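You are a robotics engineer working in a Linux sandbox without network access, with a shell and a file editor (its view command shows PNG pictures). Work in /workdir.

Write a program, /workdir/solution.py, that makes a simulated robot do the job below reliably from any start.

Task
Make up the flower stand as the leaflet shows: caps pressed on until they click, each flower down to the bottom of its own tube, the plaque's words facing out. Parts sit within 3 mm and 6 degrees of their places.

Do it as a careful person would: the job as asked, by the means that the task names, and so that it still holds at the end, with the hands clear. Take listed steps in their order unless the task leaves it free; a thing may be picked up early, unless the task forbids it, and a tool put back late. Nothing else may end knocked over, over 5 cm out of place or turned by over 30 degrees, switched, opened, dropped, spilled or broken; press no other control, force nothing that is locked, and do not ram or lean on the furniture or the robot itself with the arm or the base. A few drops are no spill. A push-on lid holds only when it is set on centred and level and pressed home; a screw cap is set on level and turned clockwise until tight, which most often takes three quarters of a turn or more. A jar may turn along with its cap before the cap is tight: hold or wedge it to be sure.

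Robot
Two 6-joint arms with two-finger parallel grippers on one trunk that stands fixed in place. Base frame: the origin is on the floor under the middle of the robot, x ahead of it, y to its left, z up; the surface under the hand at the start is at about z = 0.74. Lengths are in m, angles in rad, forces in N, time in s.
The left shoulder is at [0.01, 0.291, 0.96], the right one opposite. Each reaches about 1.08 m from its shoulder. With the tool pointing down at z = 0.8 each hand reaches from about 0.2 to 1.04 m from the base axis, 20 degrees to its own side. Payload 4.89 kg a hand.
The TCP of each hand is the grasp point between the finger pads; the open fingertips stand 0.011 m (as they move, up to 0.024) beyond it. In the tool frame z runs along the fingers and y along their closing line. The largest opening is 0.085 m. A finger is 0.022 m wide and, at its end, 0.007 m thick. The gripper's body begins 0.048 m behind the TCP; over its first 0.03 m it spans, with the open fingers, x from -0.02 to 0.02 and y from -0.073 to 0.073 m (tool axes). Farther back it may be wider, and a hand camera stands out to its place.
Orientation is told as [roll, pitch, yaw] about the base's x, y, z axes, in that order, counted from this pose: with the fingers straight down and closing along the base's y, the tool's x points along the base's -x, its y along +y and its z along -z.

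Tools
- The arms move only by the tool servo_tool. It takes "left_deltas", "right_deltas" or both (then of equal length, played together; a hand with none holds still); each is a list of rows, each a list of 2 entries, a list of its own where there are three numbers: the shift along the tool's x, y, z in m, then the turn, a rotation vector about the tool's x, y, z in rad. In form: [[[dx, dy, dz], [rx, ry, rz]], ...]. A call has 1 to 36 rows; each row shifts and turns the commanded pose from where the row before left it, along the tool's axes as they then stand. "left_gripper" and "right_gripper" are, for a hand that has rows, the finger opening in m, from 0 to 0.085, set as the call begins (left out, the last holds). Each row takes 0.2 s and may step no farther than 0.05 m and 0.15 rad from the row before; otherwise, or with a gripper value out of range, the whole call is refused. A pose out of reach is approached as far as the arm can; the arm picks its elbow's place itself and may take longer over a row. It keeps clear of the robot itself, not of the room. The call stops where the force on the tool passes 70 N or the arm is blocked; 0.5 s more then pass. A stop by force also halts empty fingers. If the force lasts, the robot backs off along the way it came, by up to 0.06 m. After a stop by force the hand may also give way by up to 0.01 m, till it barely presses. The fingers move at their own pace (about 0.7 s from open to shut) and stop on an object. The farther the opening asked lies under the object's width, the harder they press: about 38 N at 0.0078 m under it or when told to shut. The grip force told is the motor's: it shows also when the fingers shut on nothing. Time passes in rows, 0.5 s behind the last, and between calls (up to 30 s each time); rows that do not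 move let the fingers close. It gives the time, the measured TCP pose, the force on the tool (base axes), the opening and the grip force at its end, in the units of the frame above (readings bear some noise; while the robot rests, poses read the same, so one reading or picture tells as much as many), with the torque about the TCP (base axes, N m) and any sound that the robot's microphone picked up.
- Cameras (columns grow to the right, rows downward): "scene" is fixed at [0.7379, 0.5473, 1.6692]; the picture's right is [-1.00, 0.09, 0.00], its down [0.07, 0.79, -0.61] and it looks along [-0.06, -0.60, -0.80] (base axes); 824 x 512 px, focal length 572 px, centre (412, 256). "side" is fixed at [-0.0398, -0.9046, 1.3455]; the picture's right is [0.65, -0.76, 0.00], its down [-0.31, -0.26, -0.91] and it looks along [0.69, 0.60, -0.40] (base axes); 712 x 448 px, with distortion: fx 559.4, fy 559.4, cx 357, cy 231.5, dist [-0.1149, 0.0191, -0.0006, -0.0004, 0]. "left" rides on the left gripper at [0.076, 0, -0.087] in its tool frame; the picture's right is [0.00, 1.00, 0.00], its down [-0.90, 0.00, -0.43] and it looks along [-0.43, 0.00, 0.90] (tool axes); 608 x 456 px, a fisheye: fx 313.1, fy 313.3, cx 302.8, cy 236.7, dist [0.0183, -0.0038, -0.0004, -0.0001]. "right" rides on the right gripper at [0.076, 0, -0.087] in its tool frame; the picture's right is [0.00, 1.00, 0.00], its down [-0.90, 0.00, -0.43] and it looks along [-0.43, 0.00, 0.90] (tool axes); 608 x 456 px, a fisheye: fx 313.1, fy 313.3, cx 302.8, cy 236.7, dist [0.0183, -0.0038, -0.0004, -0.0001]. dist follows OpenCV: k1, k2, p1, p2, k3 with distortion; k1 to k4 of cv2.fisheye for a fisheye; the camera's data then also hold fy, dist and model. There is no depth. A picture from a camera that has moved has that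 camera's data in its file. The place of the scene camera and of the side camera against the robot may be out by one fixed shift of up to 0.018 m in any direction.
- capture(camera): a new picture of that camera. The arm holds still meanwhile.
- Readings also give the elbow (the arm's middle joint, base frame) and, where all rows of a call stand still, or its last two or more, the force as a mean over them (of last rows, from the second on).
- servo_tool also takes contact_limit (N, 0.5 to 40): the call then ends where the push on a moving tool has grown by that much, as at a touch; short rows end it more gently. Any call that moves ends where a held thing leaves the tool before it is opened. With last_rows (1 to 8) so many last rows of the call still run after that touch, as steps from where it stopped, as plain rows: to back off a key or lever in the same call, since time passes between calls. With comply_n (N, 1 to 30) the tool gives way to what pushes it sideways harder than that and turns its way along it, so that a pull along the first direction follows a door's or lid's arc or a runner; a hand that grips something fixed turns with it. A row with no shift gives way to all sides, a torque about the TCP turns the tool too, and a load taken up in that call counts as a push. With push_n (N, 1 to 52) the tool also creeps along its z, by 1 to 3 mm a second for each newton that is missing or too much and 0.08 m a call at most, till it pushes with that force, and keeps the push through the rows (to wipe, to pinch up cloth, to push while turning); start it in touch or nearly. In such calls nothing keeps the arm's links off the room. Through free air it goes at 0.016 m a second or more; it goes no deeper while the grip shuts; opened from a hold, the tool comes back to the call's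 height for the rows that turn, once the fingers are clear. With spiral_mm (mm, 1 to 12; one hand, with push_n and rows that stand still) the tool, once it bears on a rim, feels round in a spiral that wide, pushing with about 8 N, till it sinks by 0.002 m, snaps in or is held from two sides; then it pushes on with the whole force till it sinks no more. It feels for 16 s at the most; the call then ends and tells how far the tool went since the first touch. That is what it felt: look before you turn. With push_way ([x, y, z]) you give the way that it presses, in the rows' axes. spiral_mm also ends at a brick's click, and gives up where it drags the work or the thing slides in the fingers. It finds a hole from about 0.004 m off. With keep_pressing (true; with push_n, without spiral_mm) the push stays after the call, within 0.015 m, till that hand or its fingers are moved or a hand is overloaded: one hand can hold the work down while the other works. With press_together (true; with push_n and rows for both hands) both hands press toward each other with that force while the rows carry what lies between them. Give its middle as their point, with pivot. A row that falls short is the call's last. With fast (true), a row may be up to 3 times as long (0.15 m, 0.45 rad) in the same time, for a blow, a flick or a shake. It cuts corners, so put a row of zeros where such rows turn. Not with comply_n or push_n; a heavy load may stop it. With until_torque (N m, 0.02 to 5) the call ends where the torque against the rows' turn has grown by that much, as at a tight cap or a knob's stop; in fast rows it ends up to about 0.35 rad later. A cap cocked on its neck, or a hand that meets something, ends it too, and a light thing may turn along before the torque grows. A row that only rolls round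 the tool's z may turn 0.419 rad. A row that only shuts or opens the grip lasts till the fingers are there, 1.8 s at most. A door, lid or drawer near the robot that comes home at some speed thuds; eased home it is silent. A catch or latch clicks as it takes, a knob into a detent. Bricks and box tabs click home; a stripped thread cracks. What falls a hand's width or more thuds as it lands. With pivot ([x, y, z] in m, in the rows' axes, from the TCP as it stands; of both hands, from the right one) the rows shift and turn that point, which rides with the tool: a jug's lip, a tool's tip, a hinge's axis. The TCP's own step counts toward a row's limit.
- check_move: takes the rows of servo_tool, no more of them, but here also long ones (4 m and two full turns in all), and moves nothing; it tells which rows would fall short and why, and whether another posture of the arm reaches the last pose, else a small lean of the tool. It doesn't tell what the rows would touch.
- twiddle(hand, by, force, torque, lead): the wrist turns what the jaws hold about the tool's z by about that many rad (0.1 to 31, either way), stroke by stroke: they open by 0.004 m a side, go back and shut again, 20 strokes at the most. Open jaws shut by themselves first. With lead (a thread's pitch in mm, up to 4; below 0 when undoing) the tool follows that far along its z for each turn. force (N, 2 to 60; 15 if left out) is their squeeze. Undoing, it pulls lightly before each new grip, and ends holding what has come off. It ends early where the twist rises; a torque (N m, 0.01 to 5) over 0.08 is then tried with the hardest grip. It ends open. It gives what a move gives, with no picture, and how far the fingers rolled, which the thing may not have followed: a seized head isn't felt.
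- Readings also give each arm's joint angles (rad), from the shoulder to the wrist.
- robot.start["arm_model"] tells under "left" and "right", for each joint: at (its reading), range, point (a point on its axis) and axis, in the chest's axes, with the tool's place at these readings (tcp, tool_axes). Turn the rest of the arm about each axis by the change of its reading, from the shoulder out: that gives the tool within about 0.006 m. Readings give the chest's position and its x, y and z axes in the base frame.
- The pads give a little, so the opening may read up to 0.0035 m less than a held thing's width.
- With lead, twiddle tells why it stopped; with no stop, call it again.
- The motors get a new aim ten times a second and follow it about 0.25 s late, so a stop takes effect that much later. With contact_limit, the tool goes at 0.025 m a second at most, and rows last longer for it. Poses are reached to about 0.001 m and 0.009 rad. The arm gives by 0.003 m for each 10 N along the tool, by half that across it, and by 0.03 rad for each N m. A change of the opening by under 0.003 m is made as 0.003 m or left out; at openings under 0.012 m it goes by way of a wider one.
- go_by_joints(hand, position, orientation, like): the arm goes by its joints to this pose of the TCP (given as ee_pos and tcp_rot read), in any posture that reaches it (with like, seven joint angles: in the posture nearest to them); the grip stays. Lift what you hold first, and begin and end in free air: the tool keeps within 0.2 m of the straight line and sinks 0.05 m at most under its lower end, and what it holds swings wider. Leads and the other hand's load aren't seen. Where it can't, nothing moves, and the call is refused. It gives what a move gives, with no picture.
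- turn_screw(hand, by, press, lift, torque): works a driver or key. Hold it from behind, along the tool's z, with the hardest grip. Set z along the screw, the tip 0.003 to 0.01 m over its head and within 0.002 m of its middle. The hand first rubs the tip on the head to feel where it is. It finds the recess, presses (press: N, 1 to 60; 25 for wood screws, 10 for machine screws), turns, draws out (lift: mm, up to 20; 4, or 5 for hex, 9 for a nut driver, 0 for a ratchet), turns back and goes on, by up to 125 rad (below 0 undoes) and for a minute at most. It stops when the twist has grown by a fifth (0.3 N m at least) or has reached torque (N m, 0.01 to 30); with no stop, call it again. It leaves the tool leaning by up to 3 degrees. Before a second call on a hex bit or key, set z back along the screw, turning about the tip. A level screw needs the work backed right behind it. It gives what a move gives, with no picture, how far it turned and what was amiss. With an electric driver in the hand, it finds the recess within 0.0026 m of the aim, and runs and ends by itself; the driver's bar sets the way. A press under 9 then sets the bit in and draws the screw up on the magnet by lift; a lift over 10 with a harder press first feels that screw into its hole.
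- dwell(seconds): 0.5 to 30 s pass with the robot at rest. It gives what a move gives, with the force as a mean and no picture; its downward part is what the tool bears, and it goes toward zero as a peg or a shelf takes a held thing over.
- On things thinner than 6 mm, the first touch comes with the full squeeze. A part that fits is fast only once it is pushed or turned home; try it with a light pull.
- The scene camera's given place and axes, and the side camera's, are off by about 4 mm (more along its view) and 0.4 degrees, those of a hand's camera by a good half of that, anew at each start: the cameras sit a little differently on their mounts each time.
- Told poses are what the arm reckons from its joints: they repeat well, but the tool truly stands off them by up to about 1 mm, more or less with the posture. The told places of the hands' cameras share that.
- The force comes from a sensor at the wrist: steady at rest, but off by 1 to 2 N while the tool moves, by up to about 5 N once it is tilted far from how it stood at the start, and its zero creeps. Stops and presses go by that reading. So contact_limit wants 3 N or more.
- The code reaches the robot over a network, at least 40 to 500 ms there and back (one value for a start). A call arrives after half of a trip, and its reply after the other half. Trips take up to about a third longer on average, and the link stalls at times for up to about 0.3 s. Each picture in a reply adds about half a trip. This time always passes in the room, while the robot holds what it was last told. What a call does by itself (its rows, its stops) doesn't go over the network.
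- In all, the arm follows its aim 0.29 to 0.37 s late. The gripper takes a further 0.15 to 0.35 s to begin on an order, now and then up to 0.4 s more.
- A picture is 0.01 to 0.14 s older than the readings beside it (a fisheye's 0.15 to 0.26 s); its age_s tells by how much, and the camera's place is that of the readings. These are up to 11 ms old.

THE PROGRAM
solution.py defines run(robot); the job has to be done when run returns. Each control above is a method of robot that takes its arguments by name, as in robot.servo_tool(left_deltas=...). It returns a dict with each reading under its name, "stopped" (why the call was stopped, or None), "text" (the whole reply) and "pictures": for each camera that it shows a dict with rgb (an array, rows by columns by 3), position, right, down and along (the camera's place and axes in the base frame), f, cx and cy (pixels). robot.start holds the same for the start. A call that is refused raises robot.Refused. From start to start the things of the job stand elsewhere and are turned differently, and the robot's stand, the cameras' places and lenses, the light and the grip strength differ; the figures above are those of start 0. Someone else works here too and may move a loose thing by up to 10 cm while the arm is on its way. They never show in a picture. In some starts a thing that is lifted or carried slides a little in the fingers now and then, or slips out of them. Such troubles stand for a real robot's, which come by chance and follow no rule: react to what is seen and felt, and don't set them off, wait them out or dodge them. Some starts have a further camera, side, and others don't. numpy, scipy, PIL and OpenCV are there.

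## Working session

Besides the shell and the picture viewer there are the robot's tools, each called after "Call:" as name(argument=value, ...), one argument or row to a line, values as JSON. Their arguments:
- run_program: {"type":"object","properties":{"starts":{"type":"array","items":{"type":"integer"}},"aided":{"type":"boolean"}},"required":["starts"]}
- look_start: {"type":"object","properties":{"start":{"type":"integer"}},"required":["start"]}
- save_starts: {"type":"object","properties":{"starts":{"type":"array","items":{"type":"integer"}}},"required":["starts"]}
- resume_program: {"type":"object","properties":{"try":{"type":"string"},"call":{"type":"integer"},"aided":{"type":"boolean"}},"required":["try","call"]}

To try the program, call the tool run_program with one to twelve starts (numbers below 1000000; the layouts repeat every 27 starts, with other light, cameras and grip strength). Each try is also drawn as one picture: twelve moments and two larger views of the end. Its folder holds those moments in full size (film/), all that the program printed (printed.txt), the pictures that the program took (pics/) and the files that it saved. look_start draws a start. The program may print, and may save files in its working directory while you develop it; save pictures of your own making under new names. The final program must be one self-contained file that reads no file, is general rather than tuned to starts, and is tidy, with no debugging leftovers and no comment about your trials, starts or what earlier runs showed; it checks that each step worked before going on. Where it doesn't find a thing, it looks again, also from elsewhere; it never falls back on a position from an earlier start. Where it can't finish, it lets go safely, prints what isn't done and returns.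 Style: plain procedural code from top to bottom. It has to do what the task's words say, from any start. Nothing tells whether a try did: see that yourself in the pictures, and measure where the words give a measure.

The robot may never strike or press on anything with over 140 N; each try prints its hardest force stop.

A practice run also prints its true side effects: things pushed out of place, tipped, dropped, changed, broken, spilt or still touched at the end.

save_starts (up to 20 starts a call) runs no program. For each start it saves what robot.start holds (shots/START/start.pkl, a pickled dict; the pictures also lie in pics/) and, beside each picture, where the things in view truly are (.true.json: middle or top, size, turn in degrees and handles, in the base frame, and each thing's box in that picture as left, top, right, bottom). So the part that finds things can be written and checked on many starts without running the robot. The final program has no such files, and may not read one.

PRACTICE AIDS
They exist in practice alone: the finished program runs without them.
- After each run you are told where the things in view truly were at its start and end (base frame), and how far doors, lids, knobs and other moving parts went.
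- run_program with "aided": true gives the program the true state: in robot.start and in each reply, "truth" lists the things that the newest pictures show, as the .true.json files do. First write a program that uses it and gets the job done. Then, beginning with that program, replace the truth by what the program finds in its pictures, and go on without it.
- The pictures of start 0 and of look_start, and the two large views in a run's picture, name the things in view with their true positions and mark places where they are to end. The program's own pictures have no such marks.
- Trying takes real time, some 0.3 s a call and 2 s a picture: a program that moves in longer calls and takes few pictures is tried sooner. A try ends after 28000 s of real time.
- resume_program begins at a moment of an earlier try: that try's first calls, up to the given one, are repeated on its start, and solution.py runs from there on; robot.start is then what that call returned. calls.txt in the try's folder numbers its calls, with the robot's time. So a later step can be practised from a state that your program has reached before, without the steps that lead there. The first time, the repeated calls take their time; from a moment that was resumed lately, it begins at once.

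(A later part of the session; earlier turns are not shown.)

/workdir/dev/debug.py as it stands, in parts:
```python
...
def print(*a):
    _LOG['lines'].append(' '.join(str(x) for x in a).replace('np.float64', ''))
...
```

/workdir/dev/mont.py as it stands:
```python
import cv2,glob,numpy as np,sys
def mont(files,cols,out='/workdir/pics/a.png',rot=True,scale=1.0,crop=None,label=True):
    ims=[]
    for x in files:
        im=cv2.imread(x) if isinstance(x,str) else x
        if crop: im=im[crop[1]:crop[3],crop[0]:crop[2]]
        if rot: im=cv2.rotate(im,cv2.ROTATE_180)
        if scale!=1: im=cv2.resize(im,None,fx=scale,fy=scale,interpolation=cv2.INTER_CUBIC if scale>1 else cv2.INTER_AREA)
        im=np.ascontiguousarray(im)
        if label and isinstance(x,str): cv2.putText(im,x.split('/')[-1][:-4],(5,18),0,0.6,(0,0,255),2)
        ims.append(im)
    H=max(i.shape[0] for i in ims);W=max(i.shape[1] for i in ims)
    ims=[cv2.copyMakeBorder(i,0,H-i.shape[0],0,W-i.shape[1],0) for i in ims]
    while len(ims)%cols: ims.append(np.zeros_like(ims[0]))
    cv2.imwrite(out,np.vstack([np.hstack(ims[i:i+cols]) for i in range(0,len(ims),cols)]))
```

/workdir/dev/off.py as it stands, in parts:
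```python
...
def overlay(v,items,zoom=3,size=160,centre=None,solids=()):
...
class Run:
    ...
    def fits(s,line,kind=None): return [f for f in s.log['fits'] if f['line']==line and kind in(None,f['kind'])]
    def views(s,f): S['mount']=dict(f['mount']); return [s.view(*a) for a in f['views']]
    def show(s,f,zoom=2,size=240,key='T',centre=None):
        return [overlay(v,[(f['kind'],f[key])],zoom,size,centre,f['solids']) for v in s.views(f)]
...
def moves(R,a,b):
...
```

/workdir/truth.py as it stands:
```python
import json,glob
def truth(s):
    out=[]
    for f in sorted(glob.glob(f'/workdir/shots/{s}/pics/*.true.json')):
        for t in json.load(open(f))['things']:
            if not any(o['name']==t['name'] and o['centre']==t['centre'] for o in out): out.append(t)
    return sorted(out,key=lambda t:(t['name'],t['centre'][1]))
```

```bash
cd /workdir && sed -n 301,600p src/h_handle.py; cat dev/debug.py
```

```text
    if mate:
        guess = nearest_alike(mate['kind'], seat(mate['slot']), mate['T'])
        mate['T'], s = fit(mate['kind'], guess, views, freedom(mate['kind'], 0.001, 0.01), (), (4, 2.5, 1.5), standing(mate) + part)
        mouth = apply(mate['T'], (0, 0, SHAPES[mate['kind']]['boxes'][0, 1, 2]))
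        if kind == 'tube':
            mouth = apply(nearest_alike('rail', mate['T'], base_pose()), (SLOTS[slot][1][0], 0, 0))
        print('  mate', round(s, 2), ((mouth - goal[:3, 3]) * 1000).round(1).tolist()[:2])
        goal = placed(goal, np.r_[mouth[:2], goal[2, 3]])
    if kind != 'cap' or opening(hand) > 0.028:  # a squashed cap has not its own outline
        fit_in_hand(hand, views)
    return nearest_alike(kind, goal, part_pose(hand))


# ------------------------------------------------------------------ fitting a part into its place

def corner_first(hand, goal, across):
    """Starts the plaque into its slot: a corner dips in and slides to the slot's side and end; the rest follows."""
    in_hand = S['held'][hand]['in_hand']
    side = -np.sign(goal[:3, 1] @ (S['aim'][OTHER[hand]] - goal)[:3, 3])
    corner = np.array([-0.035, 0.0015 * side, -0.026])

    def pose(x, y, z, tip, lean):
        place = corner + np.array([x, side * y, z]) / 1000 + (0, across, HOLE_DEPTH)
        return goal @ shift(*place) @ turn(x=-side * lean) @ turn(y=-tip) @ shift(*-corner) @ inv(in_hand)

    settle(hand, pose(4, -1.4, 4, 0.09, 0.2), apply(in_hand, corner), 0.0004)
    feel(hand, -0.007 * UP, 3, 0.003)
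    z = np.clip(1000 * (apply(inv(goal) @ part_pose(hand), corner)[2] - corner[2] - HOLE_DEPTH) + 0.4, -1, 0)
    play({hand: [pose(4, y, z - 2, 0.09, 0.2) for y in (-1.4, -0.4, 0.6, 1.6, 2.6, 2.6)]
          + [pose(4, 2.6, z - 2 - 2.5 * share, 0.09, 0.2 - 0.2 * share) for share in np.r_[1:7, 6] / 6]
          + [pose(x, 0, z - 4.5, 0.09, 0) for x in (4, 2, 0, -1.8, -1.8)]
          + [pose(-1.8, 0, z - 4.5, tip, 0) for tip in (0.07, 0.05, 0.03, 0.015, 0, 0)] + [pose(0, 0, z - 5, 0, 0)]})


def lower(hand, goal, floor):
    """Lowers the held part until it bears or is at the height floor over its goal; tells whether it is in."""
    kind = S['held'][hand]['kind']
    well_in = 0.015 if kind in FLOWERS else 0.005 if kind == 'cap' else 0.008
    for step in range(3):
        touched = feel(hand, (goal[2, 3] + floor - part_pose(hand)[2, 3]) * UP, 7 if kind == 'plaque' or step else 4, 0.003)
        left = part_pose(hand)[2, 3] - goal[2, 3]
        print('  lower', touched, round(left * 1000, 1), reading(hand, 'force'), round(opening(hand) * 1000, 1))
        if not touched or S['clicked'] or left < (well_in if step or kind in ('cap', *FLOWERS) else 0.003):
            return True
        if kind in ('post', 'rail', 'tube') and well_in < left < 0.03 and step < 2:
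            play({hand: [S['aim'][hand]]}, push_n=6, spiral_mm=2, push_way=(-S['aim'][hand][2, :3]).tolist())
            print('  spiral', (S['reading']['stopped'] or '')[30:70])
        elif step or kind in FLOWERS:
            break
    return False


def hover(hand, T):
    """Takes the held part to a pose just over its place, minding a touch."""
    lifted = at_height(T, max(T[2, 3], S['aim'][hand][2, 3]))
    straight(hand, lifted, 0.01)
    if feel(hand, (T - lifted)[:3, 3], 5, 0.005):
        play({hand: [shift(z=0.004) @ S['aim'][hand]] * 2})


def insert(hand, slot):
    """Brings the held part over its place and lowers it in."""
    held = S['held'][hand]
    kind, _, depth = SLOTS[slot]
    put = plan_put(hand, slot)
    if put is None:
        raise Trouble('the %s cannot go in as it is held' % kind)
    short = shortfall(kind, inv(held['in_hand']))
    print('  put', round(np.degrees(angle(put[:3, 2], -UP))), round(short * 1000))
    travel(hand, shift(z=depth + 0.022 - short) @ put)
    mouth = seat(slot)[:3, 3] + leading_end(kind) + depth * UP
    watch(OTHER[hand], mouth, S['aim'][hand][:3, 1], robot_solids(hand, S['aim'][hand])[:1] + standing())
    goal = measure(hand, slot)
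    hover(hand, shift(z=depth + 0.005) @ goal @ inv(held['in_hand']))
    ring = [(0.0008 * math.cos(a), 0.0008 * math.sin(a)) for a in np.arange(5) * 0.8 * np.pi]
    for k, (dx, dy) in enumerate([(0, 0), (0, 0)] + ring):
        goal = measure(hand, slot)
        above = shift(dx, dy, depth + 0.004) @ goal @ inv(held['in_hand'])
        S['begun'] = True
        if kind == 'plaque':
            corner_first(hand, goal, (0, -0.0012, 0.0012)[k % 3])
        else:
            spots = goal[:3, 3] + leading_end(kind) + {'tube': [0 * UP, 0.06 * UP], 'rail': np.outer(MORTISES, goal[:3, 0])}.get(kind, 0 * UP)
            settle(hand, above, apply(held['in_hand'] @ inv(goal), spots), 0.0006 if kind in ('rail', *FLOWERS) else 0.0003)
        if lower(hand, goal, shortfall(kind, inv(held['in_hand'])) if kind in FLOWERS else -0.003):
            return
        play({hand: [shift(z=0.002) @ S['aim'][hand]] * 2})
        if feel(hand, max(0.001, above[2, 3] + 0.001 - S['aim'][hand][2, 3]) * UP, 6, 0.005):
            return  # it sticks in its hole, so it is pressed home rather than pulled out
    raise Trouble('the %s does not go in' % kind)


def press_on(kind, T):
    """Presses on top of a part with shut fingertips; on a cap harder each time, until it clicks."""
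    forces = (25, 40, 52) if kind == 'cap' else (3,) if kind in FLOWERS else (12,)
    for x in (-0.121, 0.121) if kind == 'rail' else (0.0,):
        spot = apply(T, (x, 0, 0)) + (SHAPES[kind]['boxes'][:, 1, 2].max() + fingertip(0.0) + 0.015) * UP
        poses = np.array([placed(turn(z=k * np.pi / 2) @ base_pose() @ DOWNWARD, spot) for k in ((0, 2) if kind == 'rail' else range(4))])
        ways = {hand: clearest(hand, ranked(hand, poses, 0.1), [0.0], 0.03) for hand in HANDS}
        hand = min(HANDS, key=lambda hand: ways[hand][0] + 3 * norm(S['aim'][hand][:3, 3] - spot))
        above = ways[hand][1]
        if above is None:
            return
        travel(hand, above)
        set_grip(hand, 0.0)
        settle(hand, above, np.zeros(3), 0.0008)
        for force in forces:
            if force > 40:
                play({hand: [S['aim'][hand]] * 10}, push_n=force)
                S['aim'][hand] = at_height(above, measured(hand)[2, 3])
            elif not feel(hand, (above[2, 3] - 0.045 - S['aim'][hand][2, 3]) * UP, force, 0.003):
                break
            print('  press', force, S['clicked'], round(1000 * (measured(hand)[2, 3] - above[2, 3]), 1))
            if S['clicked']:
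                break
        straight(hand, above)


def find_at_seat(thing, slot):
    """Looks with both cameras for a part in its slot or a little over it. Gives its pose, or None."""
    kind, views = thing['kind'], views_on_base([])
    if not views:
        return None
    if kind in FLOWERS:
        offset = bloom_offset(kind, seat(slot), views)
        return None if offset is None else shift(z=offset * (offset > 0.008)) @ seat(slot)
    fits = [fit(kind, shift(z=z) @ seat(slot), views, freedom(kind, 0.002, 0.03), (), (4, 2, 1.5), standing(thing)) for z in (0, 0.006, 0.012)]
    T, support = max(fits, key=lambda item: item[1] + 0.1 * (item is fits[0]))
    print('  seated', [round(s, 2) for _, s in fits], ((T - seat(slot))[:3, 3] * 1000).round(1), round(np.degrees(angle(T[:3, 2], UP)), 1))
    return T if support > (0.45 if kind == 'tube' else 0.58) else None


def lying_at(slot):
    """The loose parts of the slot's kind that are listed upright in it, or just over it."""
    kind, goal = SLOTS[slot][0], seat(slot)
    return [thing for thing in loose(kind) if norm((thing['T'] - goal)[:2, 3]) < 0.01 and abs(thing['T'][2, 2]) > 0.9
            and abs(thing['T'][2, 3] - goal[2, 3]) < 0.02]


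def seated(slot, in_view):
    """Whether a part sits in its slot. One that stands proud, or a cap that has not clicked, is pressed home first."""
    kind = SLOTS[slot][0]
    thing = in_slot(slot) or next(iter(lying_at(slot)), None) or account_for(kind, seat(slot))
    fast = S['clicked'] or kind != 'cap'
    for k in range(4):
        gather_obstacles()
        top = apply(thing['T'], SHAPES[kind]['boxes'][-1].mean(0))
        for hand in HANDS if k or not in_view else ():
            watch(hand, top, (turn(z=0.8 * SIDE[hand] + 0.4 * k) @ base_pose())[:3, 1], standing(thing))
        T = find_at_seat(thing, slot)
        if T is not None:
            thing['T'] = T
            distance, tilt = apart(T, nearest_alike(kind, seat(slot), T))
            gather_obstacles()
            if distance < 0.0028 and T[2, 3] < seat(slot)[2, 3] + 0.0022 and tilt < 0.09 and fast:
                thing['slot'] = slot
                break
            press_on(kind, T)
            fast = True
    S['begun'] = False
    return thing['slot'] == slot


def fill(slot):
    """Fits a part into a slot, fetching it unless a hand holds it already."""
    kind = SLOTS[slot][0]
    S['clicked'] = False
    if not holder() and lying_at(slot) and seated(slot, False):
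        return
    hand = holder() or fetch(slot)
    insert(hand, slot)
    if kind == 'cap' and not S['clicked']:
        feel(hand, -0.016 * UP, 25, 0.002)
        print('  press', S['clicked'], reading(hand, 'force'))
    if kind in FLOWERS and (bloom_offset(kind, part_pose(hand), [look(OTHER[hand])]) or 0.0) > 0.015:
        raise Trouble('the %s has slid in the fingers' % kind)
    let_go(hand)
    if not seated(slot, True):
        raise Trouble('the %s does not sit in its place' % kind)


# ------------------------------------------------------------------ the job

def back_off(hand):
    """Lifts a hand clear of whatever it was at. A part that sticks, or a cap that has clicked, is left where it is."""
    held = S['held'][hand]
    if held and still_held(hand) and not S['clicked']:
        if room_gap(hand, S['aim'][hand]) > 0.01:
            return
        play({hand: [shift(z=0.002) @ measured(hand)] * 2})
        if not feel(hand, (0.11 if held['kind'] in ('tube', *FLOWERS) else 0.04) * UP, 8, 0.005):
            return
    if held:
        S['held'][hand] = None
        set_grip(hand, min(WIDE, max(held['width'], opening(hand)) + 0.012))
    if S['things'] and (held or room_gap(hand, S['aim'][hand]) < 0.01):
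        play({hand: [measured(hand) @ shift(z=-0.003)] * 2})
        feel(hand, -0.04 * S['aim'][hand][:3, 2], 10, 0.005)


def recover(slot, attempt):
    """Gets ready for another attempt: with the part kept in hand if that is likely to help, else from a new look at the table."""
    for hand in HANDS:
        back_off(hand)
    hand = holder()
    if hand and attempt % 3 and (not S['begun'] or SLOTS[slot][0] in ('tube', 'plaque')):
        park(hand)
        find_base_again(OTHER[hand])
    elif hand:
        S['begun'] = False
        put_down(hand)
        survey()
    elif not (S['begun'] and seated(slot, False)):
        survey()


def work_on(slot):
    """Tries until the slot is filled; tells whether it is."""
    for attempt in range(7):
        try:
            if attempt or not loose('base'):
                recover(slot, attempt)
            if not in_slot(slot):
                fill(slot)
            if SLOTS[slot][0] == 'tube' and SLOTS[slot + 1][0] == 'cap':
                seated(mate_of(slot)['slot'], False)  # the tubes may have drawn the rail up
            S['clicked'] = False
            return True
        except Trouble as trouble:
            print('TROUBLE', trouble)
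    return False


def clear_hands():
    """Lays down what is still held and takes both hands to their resting places."""
    for hand in sorted(HANDS, key=lambda hand: not S['held'][hand]):
        try:
            if S['held'][hand]:
                back_off(hand)
            if S['held'][hand]:
                put_down(hand)
        except Trouble:
            drop_gently(hand)
        try:
            park(hand)
        except Trouble as trouble:
            print('Not done: parking, as', trouble)


def drop_gently(hand):
    """Lowers what a hand holds until it bears on something, and lets go there."""
    try:
        feel(hand, (TABLE - measured(hand)[2, 3]) * UP, 3, 0.005)
        if S['held'][hand]:
            let_go(hand)
    except Trouble as trouble:
        print('Not done: letting go, as', trouble)


def prepare(robot):
    S.update(robot=robot, reading=robot.start, things=[], calibrated=False, begun=False, clicked=False, held=dict.fromkeys(HANDS),
             tints={hand: [] for hand in HANDS}, offsets={hand: [] for hand in HANDS}, mount={hand: np.eye(4) for hand in HANDS})
    S['aim'] = {hand: measured(hand) for hand in HANDS}


def run(robot):
    prepare(robot)
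    for slot, (kind, _, _) in enumerate(SLOTS):
        if not work_on(slot):
            if kind not in FLOWERS:
                break
            clear_hands()
    if S['things']:
        clear_hands()
    left = [kind for slot, (kind, _, _) in enumerate(SLOTS) if not in_slot(slot)]
    print('Not done: ' + ', '.join(left) if left else 'The flower stand is made up.')


# ---- development only
import pickle, traceback, copy, builtins, glob as _glob, time as _time
_LOG = dict(views=[], fits=[], lines=[], snaps={}, calls=0)
_make_view, _fit, _run, _print, _fill, _prepare = make_view, fit, run, builtins.print, fill, prepare
_RESUME = None
def print(*a):
    _LOG['lines'].append(' '.join(str(x) for x in a).replace('np.float64', ''))
def make_view(hand, picture, tool, solids):
    v = _make_view(hand, picture, tool, solids); v['id'] = len(_LOG['views'])
    _LOG['views'].append(dict(hand=hand, cam={k: x for k, x in picture.items() if k != 'rgb'}, tool=tool, solids=solids, tints=copy.deepcopy(S['tints'][hand][:12]), line=len(_LOG['lines'])))
    return v
def fit(kind, guess, views, sigma, rough=(), fine=(3, 2, 1.5), solids=()):
    T, s = _fit(kind, guess, views, sigma, rough, fine, solids)
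    _LOG['fits'].append(dict(kind=kind, guess=guess, T=T, support=s, views=[(v['id'], v['tool']) for v in views], sigma=sigma, rough=rough, fine=fine, solids=solids, mount=dict(S['mount']), line=len(_LOG['lines'])))
    return T, s
def _snap():
    d = {k: v for k, v in S.items() if k not in ('robot', 'obstacles', 'votes', 'empty', 'seen', 'reading', 'views', 'dbg')}
    d = copy.deepcopy(d); d['reading'] = {k: v for k, v in S['reading'].items() if k != 'pictures'}
    d['empty'] = np.packbits(S['empty']); d['seen'] = np.packbits(S['seen'] > 1)
    return d
def fill(slot, *a):
    n = _LOG['calls']; _LOG['snaps'][n] = _snap()
    print('FILL', slot, SLOTS[slot][0], 'call', n, 't', round(S['reading']['time']))
    return _fill(slot, *a)
class _Counted:
    def __init__(s, robot): s.r = robot; s.start = robot.start; s.Refused = robot.Refused
    def __getattr__(s, name):
        def call(**k):
            _LOG['calls'] += 1
            r = getattr(s.r, name)(**k)
            if name == 'servo_tool':
                _LOG.setdefault('moves', []).append(dict(call=_LOG['calls'], line=len(_LOG['lines']), rows={h: len(k.get(h + '_deltas', [])) for h in HANDS}, opts={a: b for a, b in k.items() if 'deltas' not in a}, aim=dict(S['aim']), r={a: b for a, b in r.items() if a != 'pictures'}))
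            return r
        return call
def prepare(robot):
    if not _RESUME:
        return _prepare(robot)
    d = pickle.load(open(_glob.glob('/workdir/runs/' + _RESUME[0] + '*/log.pkl')[0], 'rb'))['snaps'][_RESUME[1]]
    S.update(d); n = np.prod(CELLS); _LOG['calls'] = _RESUME[1]
    S.update(robot=robot, views=[], empty=np.unpackbits(d['empty'])[:n].reshape(CELLS) > 0, seen=np.unpackbits(d['seen'])[:n].reshape(CELLS) * 2, votes={c: np.zeros(CELLS, np.float32) for c in VOTED})
    gather_obstacles()
def run(robot):
    try:
        _run(_Counted(robot))
    except Exception:
        print('CRASH', traceback.format_exc()[-900:])
    _LOG['state'] = _snap() if 'empty' in S else None
    pickle.dump(_LOG, open('log.pkl', 'wb'))
    open('log.txt', 'w').write('\n'.join('%d %s' % x for x in enumerate(_LOG['lines'])) + '\n')
    _print('placed', sum(t['slot'] is not None for t in S['things']), 'cpu', round(_time.process_time()), '|', ' | '.join(l[:200] for l in _LOG['lines'] if l.startswith(('TROUBLE', 'CRASH', 'Not ', 'no click')))[:700])
```

```bash
cd /workdir; for s in 4 6 7; do echo "== $s"; grep -n -B12 -A14 TROUBLE runs/035_start$s/log.txt | grep -v "  base \[" | sed 's/  */ /g' | cut -c1-120 | head -70; done
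```

```text
== 4
155-154 grip 18.5 34.9
156-155 put 0 0
158-157 mate 0.84 [-0.6, 0.2]
160-159 mate 0.83 [-0.6, 0.0]
161-160 measure 0.83 [ 0.6 0.2 -0.2] [ 0. -16.8 0. ]
162-161 lower True 1.7 [0.7, -0.4, 0.4] 31.5
163-162 press True [1.1, 0.3, 20.6]
165-164 seated [(0.94), (0.3), (0.43)] [-0.5 0.2 0.5] 0.1
166-165 FILL 11 cap call 412 t 752
167:166 TROUBLE no way to take hold of the cap
168-167 missing []
169-168 FILL 11 cap call 433 t 779
170-169 look cap 0.79 [ 0.7 25.1]
171-170 plan left 0.2 [0.969 0.299 0.768] 15 0.055
172-171 grip 18.9 30.2
173-172 put 15 0
175-174 mate 0.64 [0.2, -0.4]
177-176 mate 0.63 [0.1, -0.5]
178-177 measure 0.73 [ 0.8 -0.2 -1.4] [ -0.7 -104.1 -0. ]
179-178 lower True 11.4 [-0.1, -1.1, 0.4] 31.1
180-179 lower True 10.6 [-0.4, -0.3, -0.2] 30.8
== 6
47-46 measure 0.62 [-6.4 1.6 -0.7] [ 6. -25. -4.2]
48-47 lower True 6.9 [0.1, 0.2, -0.8] 47.9
49-48 lower False -1.0 [0.0, -0.6, 3.2] 47.9
51-50 seated [(0.26), (0.24), (0.25)] [-0.5 -0.2 1.7] 0.4
53-52 seated [(0.15), (0.14), (0.13)] [ 0.7 0.6 -0.4] 2.2
55-54 seated [(0.09), (0.12), (0.14)] [0.6 0.3 0.1] 1.0
57-56 seated [(0.24), (0.23), (0.17)] [-0.8 1.2 1.9] 1.9
58:57 TROUBLE the rail does not sit in its place
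59-58 short 3.1 6 [0.3, 0.4, 0.0]
60-59 missing []
61-60 FILL 3 rail call 188 t 428
62-61 short 4.9 11 [-0.3, 0.7, -0.1]
63-62 look rail 0.93 [0.9 4.7]
64-63 plan left 0.09 [ 0.675 -0.09 0.83 ] 7 0.072
65-64 grip 47.9 43.5
66-65 put 10 0
68-67 measure 0.76 [ 1.3 -0.1 0.8] [-8.3 3.2 -4.1]
70-69 measure 0.8 [-1.4 1. -0.6] [ 7. -5.1 3.7]
71-70 lower True 16.8 [0.2, -0.1, 0.7] 47.9
72-71 spiral it sank and bears again, or is held from
== 7
56-55 grip 25.2 31.8
57-56 put 0 0
59-58 mate 0.93 [-0.3, 0.1]
60-59 measure 0.82 [1.9 0.4 0.1] [ 1.8 -43.1 -0. ]
62-61 mate 0.92 [-0.4, 0.0]
63-62 measure 0.86 [-0.1 -0. -0.9] [ 0.1 7.7 -0. ]
64-63 lower True 0.5 [0.1, 0.5, 0.1] 24.8
66-65 seated [(0.69), (0.47), (0.52)] [-0.4 0.4 -0.2] 0.6
67-66 FILL 5 tube call 238 t 515
68:67 TROUBLE no loose tube was found
69-68 missing ['tube']
70-69 short 3.5 7 [-0.1, 0.1, 0.0]
71-70 missing ['tube']
72-71 FILL 5 tube call 299 t 665
73-72 look tube 0.72 [ 1.6 23.7]
74-73 plan left 0.02 [0.723 0.314 0.865] 1 0.049
75-74 grip 25.6 31.6
76-75 put 0 0
78-77 mate 0.88 [-0.4, -0.1]
79-78 measure 0.77 [-0.4 -0.6 0.3] [-3.3 8. 0. ]
81-80 mate 0.85 [-0.5, -0.1]
82-81 measure 0.75 [ 0.3 -0.1 -1. ] [-2.9 12.1 -0. ]
--
86-85 mate 0.88 [-0.5, -0.1]
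87-86 measure 0.76 [ 0.2 0.1 -0.6] [ 1.6 1.1 -0. ]
88-87 lower True 74.6 [-0.1, 0.5, 1.2] 25.6
89-88 lower True 74.6 [0.4, 0.4, 0.9] 25.6
91-90 mate 0.89 [-0.3, -0.1]
92-91 measure 0.74 [-0.3 0.1 -0. ] [ 1.7 -3.9 0. ]
93-92 lower True -0.1 [-0.1, 0.5, 0.9] 25.2
95-94 seated [(0.72), (0.52), (0.55)] [-0.5 -0.2 0.3] 0.6
96-95 FILL 6 tube call 342 t 743
97:96 TROUBLE no loose tube was found
98-97 missing []
99-98 FILL 6 tube call 363 t 769
100-99 look tube 0.74 [0.5 9.5]
101-100 plan left 0.01 [0.733 0.373 0.865] 1 0.049
102-101 grip 25.6 31.5
103-102 put 0 0
105-104 mate 0.88 [-0.5, -0.1]
106-105 measure 0.7 [ 0.2 0.3 -0.6] [5.2 4. 0. ]
108-107 mate 0.87 [-0.5, -0.1]
109-108 measure 0.78 [-0. -0.1 0.3] [ 0.3 -1. -0. ]
110-109 lower True 0.7 [0.5, 0.2, 0.2] 25.2
```

View /workdir/runs/035_start6/film.png

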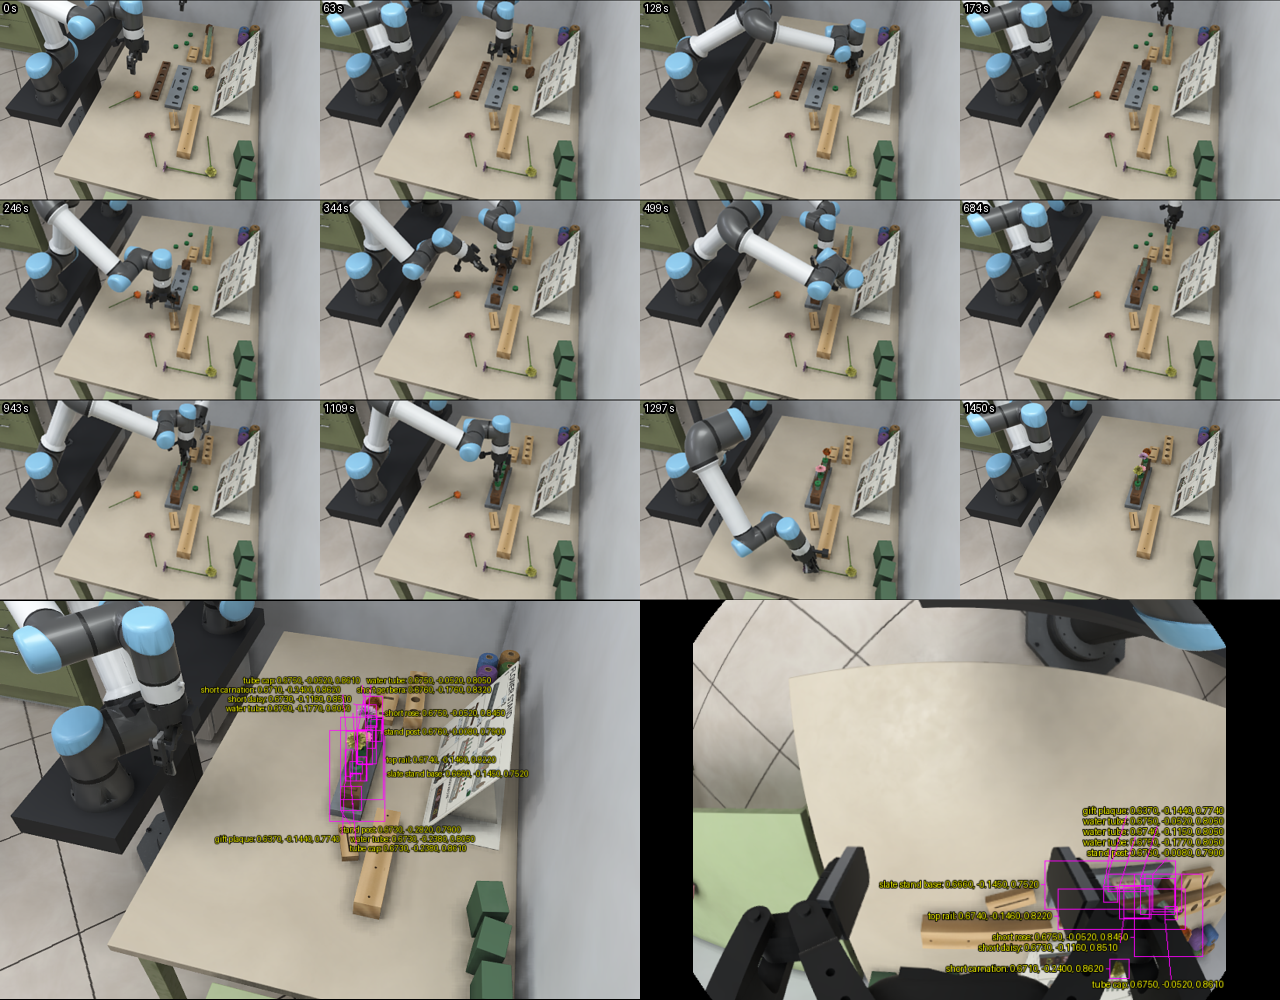

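```bash
cd /workdir && sed -n 36,82p runs/035_start6/log.txt | sed 's/  */ /g' | cut -c1-150; echo; sed -n 1,10p runs/035_start7/log.txt | cut -c1-150; cat dev/off.py
```

```text
35 lower True 1.1 [-0.1, 0.5, 1.8] 2.7
36 base [((0.9), [2.0, 4.7]), ((0.96), [0.8, 1.5])]
37 seated [(0.72), (0.66), (0.71)] [0.3 0.4 0.3] 0.3
38 FILL 3 rail call 123 t 297
39 look rail 0.96 [ 0.5 15. ]
40 plan left 0.04 [ 0.553 -0.115 0.763] 1 0.072
41 grip 47.9 43.3
42 put 0 0
43 base [((0.74), [1.8, 2.5]), ((0.97), [1.8, 4.1])]
44 measure 0.67 [ 6.5 -1.8 -0.1] [-2. -1.1 7.4]
45 base [((0.82), [0.3, 1.3]), ((0.97), [1.7, 4.0])]
46 measure 0.62 [-6.4 1.6 -0.7] [ 6. -25. -4.2]
47 lower True 6.9 [0.1, 0.2, -0.8] 47.9
48 lower False -1.0 [0.0, -0.6, 3.2] 47.9
49 base [((0.9), [1.0, 0.9]), ((0.89), [1.7, 4.0])]
50 seated [(0.26), (0.24), (0.25)] [-0.5 -0.2 1.7] 0.4
51 base [((0.85), [1.0, 2.0]), ((0.79), [1.7, 2.5])]
52 seated [(0.15), (0.14), (0.13)] [ 0.7 0.6 -0.4] 2.2
53 base [((0.83), [1.9, 2.0]), ((0.81), [1.3, 4.0])]
54 seated [(0.09), (0.12), (0.14)] [0.6 0.3 0.1] 1.0
55 base [((0.94), [1.3, 0.4]), ((0.81), [1.4, 4.0])]
56 seated [(0.24), (0.23), (0.17)] [-0.8 1.2 1.9] 1.9
57 TROUBLE the rail does not sit in its place
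58 short 3.1 6 [0.3, 0.4, 0.0]
59 missing []
60 FILL 3 rail call 188 t 428
61 short 4.9 11 [-0.3, 0.7, -0.1]
62 look rail 0.93 [0.9 4.7]
63 plan left 0.09 [ 0.675 -0.09 0.83 ] 7 0.072
64 grip 47.9 43.5
65 put 10 0
66 base [((0.0), [0.0, 0.0]), ((0.89), [2.3, 1.9])]
67 measure 0.76 [ 1.3 -0.1 0.8] [-8.3 3.2 -4.1]
68 base [((0.83), [1.4, 2.0]), ((0.9), [0.7, 0.5])]
69 measure 0.8 [-1.4 1. -0.6] [ 7. -5.1 3.7]
70 lower True 16.8 [0.2, -0.1, 0.7] 47.9
71 spiral it sank and bears again, or is held from
72 lower True 2.0 [0.5, -0.7, 0.2] 47.9
73 base [((0.94), [5.5, 2.0]), ((0.94), [0.8, 0.8])]
74 seated [(0.87), (0.78), (0.43)] [-1.9 0.7 -1.4] 1.7
75 FILL 4 tube call 221 t 510
76 short 3.9 10 [-0.1, 0.8, -0.2]
77 look tube 0.7 [1. 7.2]
78 plan left 0.01 [0.78 0.118 0.862] 1 0.049
79 grip 25.2 44.1
80 put 0 0
81 base [((0.9), [2.6, 2.6]), ((0.96), [1.0, 2.4])]

0   missing []
1   missing ['tube']
2   missing ['tube']
3 FILL 0 post call 69 t 208
4   look post 0.88 [0.4 2.7]
5   plan left 0.02 [0.494 0.479 0.809] 0 0.042
6   grip 17.9 31.5
7   put 0 0
8   base [((0.98), [0.8, 1.4]), ((0.97), [0.7, 0.8])]
9   measure 0.91 [-0.1  0.4 -0.7] [ 1.4 -4.2 -0.2]
import sys,glob,pickle,time,json; sys.path.insert(0,'/workdir'); sys.path.insert(0,'/workdir/dev')
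for _f in sorted(glob.glob('/workdir/src/*.py')): exec(compile(open(_f).read(),_f,'exec'),globals())
from truth import truth
from mont import mont
np.set_printoptions(suppress=True,precision=2,linewidth=200)
def told(c):
    return frame(c['position'],c['along'],c['down'])
def reset():
    S.clear(); S['mount']={h:np.eye(4) for h in HANDS}; S['tints']={h:[] for h in HANDS}
def logviews(run):
    reset(); LOG,tr=pickle.load(open(run+'/log.pkl','rb'))
    f=[x for x in sorted(glob.glob(run+'/pics/*.png')) if '/000' not in x]; V=[]
    off={h:np.mean([l['tcp'][:3,3]-(told(l['cam'])@inv(MOUNT))[:3,3] for l in LOG if l['hand']==h],0) for h in HANDS}
    for l,x in zip(LOG,f):
        l['cam']['rgb']=cv2.imread(x)[:,:,::-1].copy(); T=shift(*off[l['hand']])@told(l['cam'])@inv(MOUNT)
        v=make_view(l['hand'],l['cam'],T,[(T,hand_boxes(0.085)[:-1])]); v['tag']=l['tag']; V.append(v)
    return V
def fileview(x,w=0.085):
    c=json.load(open(x[:-4]+'.json')); c['rgb']=cv2.imread(x)[:,:,::-1].copy(); T=told(c)@inv(MOUNT)
    return make_view('left' if 'left' in x else 'right',c,T,[(T,hand_boxes(w)[:-1])])
PAL={'grey':(170,150,150),'table':(200,200,200),'paper':(255,255,255),'slate':(200,120,60),'warm':(60,180,230),'walnut':(20,50,110),'glass':(200,255,150),'rubber':(0,160,0),'stem':(0,255,0),'rose':(0,100,255),'daisy':(255,0,200),'gerbera':(120,0,255),'carnation':(0,220,180)}
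def labels(v):
    im=np.zeros_like(v['rgb']); im[colour_mask(v,'usable')>0]=(90,90,90)
    for n,c in PAL.items(): im[colour_mask(v,n)>0]=c
    return im
def bgr(v): return np.ascontiguousarray(v['rgb'][:,:,::-1])
def overlay(v,items,zoom=3,size=160,centre=None,solids=()):
    im=cv2.resize((255*(bgr(v)/255.)**0.75).astype(np.uint8),None,fx=zoom,fy=zoom,interpolation=cv2.INTER_CUBIC)
    for kind,T in items:
        r=find_edges(v,SHAPES[kind],T,1.5,False,solids)
        if not len(r): continue
        for p,ok in zip(project(v,r[:,:3]),np.abs(r[:,6])<r[:,7]): cv2.circle(im,tuple(((p+.5)*zoom-.5).round().astype(int).tolist()),1,(0,255,255) if ok else (0,0,255),-1)
    if size is None: return im
    c=project(v,np.array(items[0][1][:3,3] if centre is None else centre,float))*zoom
    return cv2.getRectSubPix(im,(int(size*zoom),int(size*zoom)),tuple(map(float,c)))
class Run:
    def __init__(s,run):
        s.run=glob.glob('/workdir/runs/'+run+'*')[0]; s.log=pickle.load(open(s.run+'/log.pkl','rb')); s.cache={}
        s.files=sorted([x for x in glob.glob(s.run+'/pics/*.png') if not x.split('/')[-1].startswith('000_')],key=lambda x:int(x.split('/')[-1].split('_')[0])); reset(); S['mount']=s.log['state']['mount']
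    def view(s,i,tool=None):
        if i not in s.cache:
            l=s.log['views'][i]; S['tints'][l['hand']]=list(l['tints'])
            s.cache[i]=make_view(l['hand'],dict(l['cam'],rgb=cv2.imread(s.files[i])[:,:,::-1].copy()),l['tool'],l['solids']); s.cache[i]['id']=i
        return s.cache[i] if tool is None else dict(s.cache[i],tool=tool)
    def fits(s,line,kind=None): return [f for f in s.log['fits'] if f['line']==line and kind in(None,f['kind'])]
    def views(s,f): S['mount']=dict(f['mount']); return [s.view(*a) for a in f['views']]
    def show(s,f,zoom=2,size=240,key='T',centre=None):
        return [overlay(v,[(f['kind'],f[key])],zoom,size,centre,f['solids']) for v in s.views(f)]
    def state(s,call=None):
        d=s.log['state'] if call is None else s.log['snaps'][call]; S.update(d); n=np.prod(CELLS); S['empty']=np.unpackbits(d['empty'])[:n].reshape(CELLS)>0; S['seen']=np.unpackbits(d['seen'])[:n].reshape(CELLS)*2; gather_obstacles()
def moves(R,a,b):
    for m in R.log['moves']:
        if a<=m['line']<=b:
            S['reading']=m['r']
            for h in HANDS:
                if m['rows'][h]:
                    M=measured(h); D=inv(m['aim'][h])@M
                    print(m['call'],'L%d'%m['line'],h[0],m['rows'][h],M[:3,3].round(4)*1e3,'miss',((M-m['aim'][h])[:3,3]*1e3).round(1),(rotvec(D)*1e3).round(),'F',reading(h,'force'),'w%.1f'%(opening(h)*1e3),m['opts'] or '',(m['r']['stopped'] or '')[:150])
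```

```bash
cd /workdir && cat > /tmp/a.py <<'E'
exec(open('/workdir/dev/off.py').read())
R=Run('035_start6')
ims=[]
for line in (44,46,50,52):
    fs=R.fits(line,'rail'); f=fs[0]
    print(line,[(round(f['support'],2),(f['T'][:3,3]*1e3).round(1)) for f in fs][:4])
    ims+=R.show(f,1.5,320)
mont(ims,4)
moves(R,44,49)
E
python3 /tmp/a.py
```

```text
44 [(np.float64(0.57), array([ 672.2, -139.1,  855.1])), (np.float64(0.57), array([ 672.2, -139.1,  855.1])), (np.float64(0.57), array([ 672.2, -139.1,  855.1])), (np.float64(0.55), array([ 672.1, -145. ,  855.2]))]
46 [(np.float64(0.62), array([ 675.2, -139. ,  838.2])), (np.float64(0.62), array([ 675.2, -139.1,  838.2])), (np.float64(0.62), array([ 675.2, -139.1,  838.2])), (np.float64(0.61), array([ 675.1, -139.1,  838.2]))]
50 [(np.float64(0.26), array([ 673.6, -145.4,  821.3])), (np.float64(0.24), array([ 673.1, -145.9,  824.5])), (np.float64(0.25), array([ 675.2, -145.1,  831.3]))]
52 [(np.float64(0.15), array([ 674.8, -144.5,  819.1])), (np.float64(0.14), array([ 674.1, -145.2,  825.3])), (np.float64(0.13), array([ 674.6, -144.2,  833. ]))]
142 L45 l 2 [ 675.5 -139.8  872.5] miss [-0.6 -1.2 -1.2] [ 7.  4. -1.] F [-0.1, 0.2, -0.3] w47.9  
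143 L45 l 4 [ 675.5 -139.1  856.4] miss [-0.6 -0.5 -0.4] [ 3. 12.  3.] F [-1.3, 0.2, 2.0] w47.9 {'contact_limit': 5} 
146 L47 l 2 [ 674.1 -146.   855.7] miss [-0.4 -0.5 -0.8] [ 2. -2.  6.] F [0.0, 0.8, -0.8] w47.9  
147 L47 l 3 [ 674.5 -146.2  856.2] miss [-0.  -0.7 -0.3] [ 1.  1. -2.] F [-0.4, 0.6, -1.3] w47.9  
148 L47 l 3 [ 674.5 -145.7  856.3] miss [-0.  -0.2 -0.2] [ 4.  2. -1.] F [-1.1, 0.9, -0.9] w47.9  
149 L47 l 8 [ 673.9 -145.   844.6] miss [-0.6  0.5  9.6] [ 3.  5. -1.] F [0.1, 0.2, -0.8] w47.9 {'contact_limit': 4} stopped in row 7 (left hand): the force on the tool changed by as much as was asked; the commanded pose now lies on the row's line, as far along as th
150 L48 l 4 [ 674.2 -145.8  836.7] miss [-0.3 -0.3  2. ] [-1. 19. -1.] F [0.0, -0.6, 3.2] w47.9 {'contact_limit': 7} 
151 L49 l 1 [ 674.4 -146.2  835.4] miss [-0.1 -0.7  0.7] [3. 0. 1.] F [-0.5, 0.5, -0.1] w60.0 {'left_gripper': 0.06} 
152 L49 l 5 [ 674.9 -147.   880.5] miss [ 0.2 -0.5  0.8] [ 3.  0. -1.] F [-0.2, 0.0, 0.1] w60.0  
```

View /workdir/pics/a.png

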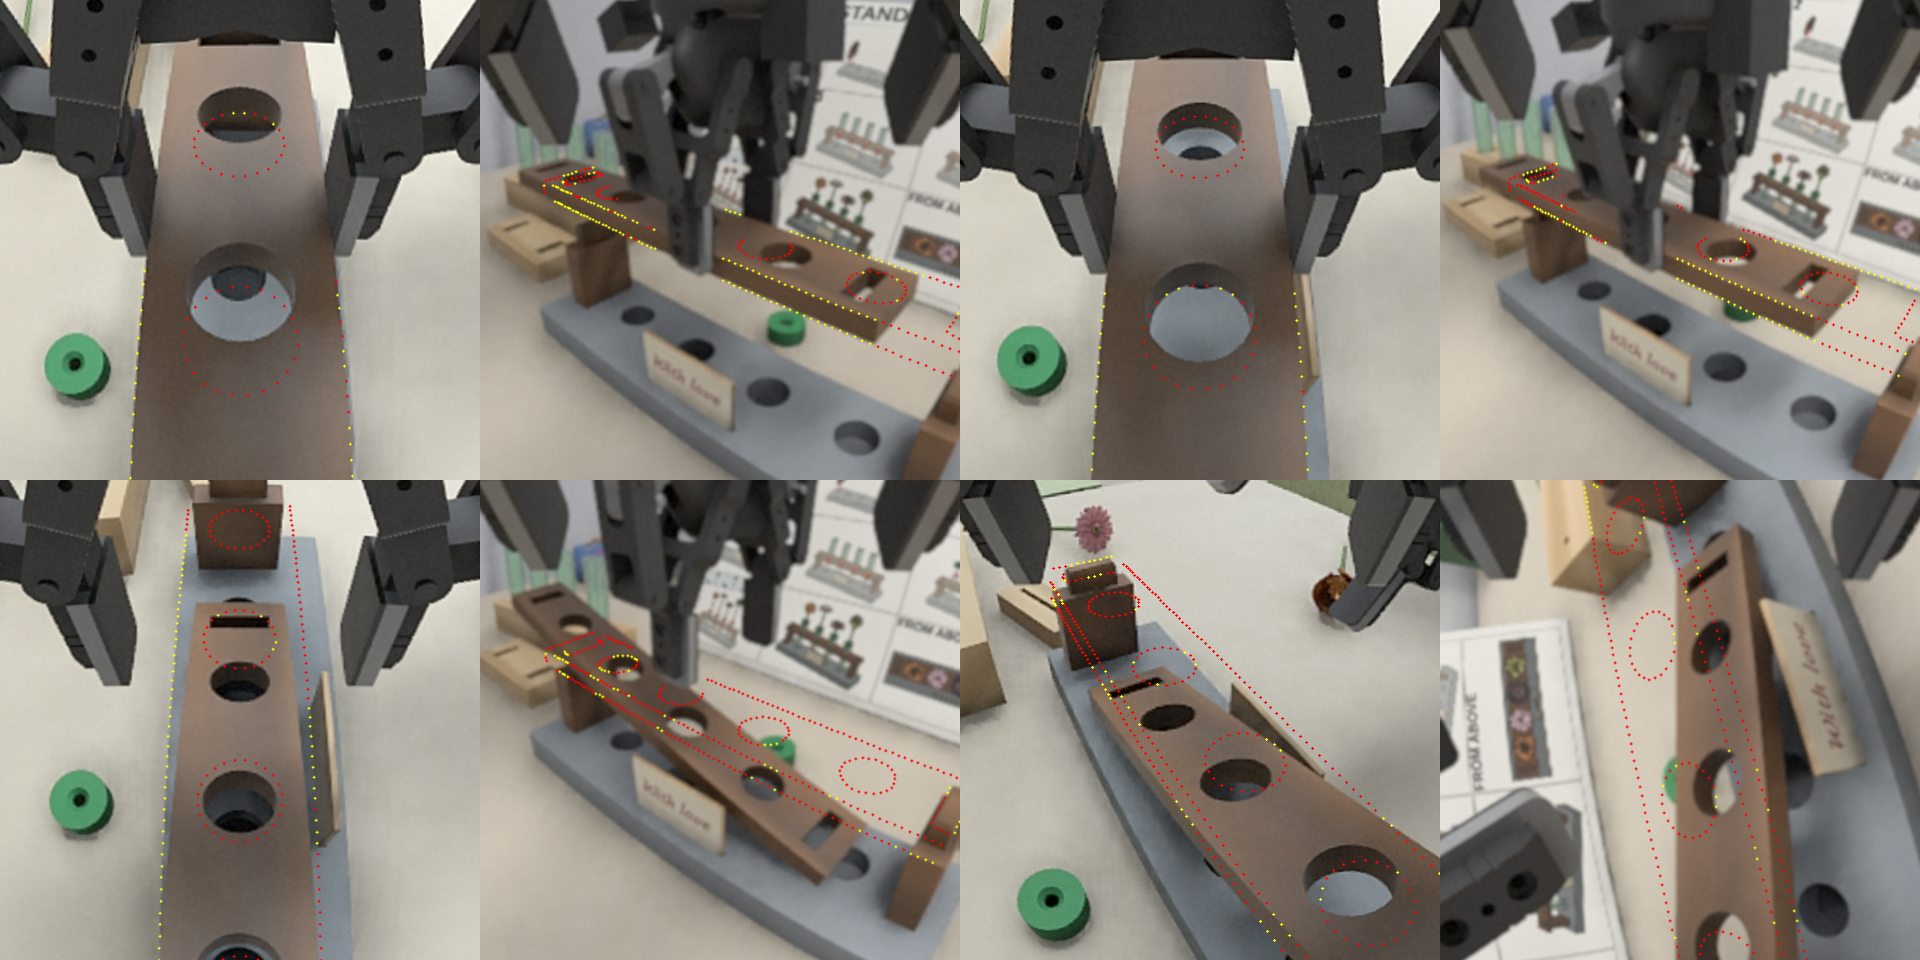

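```bash
cd /workdir && cat > /tmp/a.py <<'E'
exec(open('/workdir/dev/off.py').read())
R=Run('035_start6')
ims=[]
for line in (39,):
    fs=R.fits(line,'rail'); f=fs[0]
    print(line,[(round(f['support'],2),(f['T'][:3,3]*1e3).round(1)) for f in fs][:4])
    ims+=[overlay(v,[(f['kind'],f['T'])],1,None,None,f['solids']) for v in R.views(f)]
f=R.fits(44,'rail')[0]
ims+=[overlay(v,[(f['kind'],f['guess'])],1,None,None,f['solids']) for v in R.views(f)]
mont(ims,3)
moves(R,39,44)
E
python3 /tmp/a.py
```

```text
39 [(np.float64(0.96), array([ 553.5, -115.1,  745.5]))]
124 L39 r 31 [ 360.  -499.6 1068.9] miss [-0.   0.4 -1.1] [-7. -2.  5.] F [-0.2, 0.7, -0.6] w14.8  
125 L39 r 1 [ 360.1 -499.6 1069. ] miss [ 0.1  0.4 -1. ] [-5. -1.  6.] F [0.0, 0.8, -0.2] w85.0 {'right_gripper': 0.085} 
126 L39 l 22 [ 593.1 -114.6  832.9] miss [-0.3  0.3 -0. ] [8. 2. 4.] F [-0.8, 0.3, 0.0] w85.0  
128 L39 l 5 [ 492.4 -115.9  834. ] miss [-1.   0.1  0.5] [6. 2. 4.] F [0.0, 0.1, 0.7] w85.0  
130 L39 l 3 [ 552.9 -115.9  833.3] miss [-0.5 -0.6  0.2] [8. 2. 4.] F [-0.7, 0.7, -0.4] w85.0  
132 L41 l 1 [ 552.8 -115.9  833.4] miss [-0.6 -0.6  0.3] [6. 2. 4.] F [-0.4, 0.6, -0.3] w72.1 {'left_gripper': 0.07200000000000001} 
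133 L41 l 2 [ 553.  -115.7  803.3] miss [-0.3 -0.6  0. ] [4. 1. 4.] F [-0.1, 0.6, -0.3] w72.1  
134 L41 l 2 [ 553.  -115.7  803.4] miss [-0.3 -0.6  0.1] [ 4. -1.  4.] F [-0.1, 0.6, -0.2] w72.1  
135 L41 l 9 [ 552.7 -114.9  762.5] miss [-0.6  0.2 -0.6] [ 4. -1.  4.] F [-0.8, 0.2, -0.1] w72.1 {'contact_limit': 5} 
136 L41 l 1 [ 552.7 -115.   762.8] miss [-0.6  0.1 -0.3] [ 3. -3.  4.] F [-0.9, -0.1, 0.0] w47.9 {'left_gripper': 0.0} 
137 L42 l 10 [ 552.7 -115.2  812.3] miss [-0.6 -0.1 -0.8] [ 3. -3.  4.] F [0.0, -0.1, -1.1] w47.9 {'contact_limit': 10} 
138 L43 l 8 [ 673.9 -145.6  872.7] miss [-0.2 -0.6 -1. ] [5. 5. 7.] F [-0.3, 0.6, -1.0] w47.9  
139 L43 r 15 [ 585.7 -218.9  954.2] miss [ 0.   0.5 -0.1] [ 2. -5.  2.] F [0.6, -0.7, 1.2] w85.0  
```

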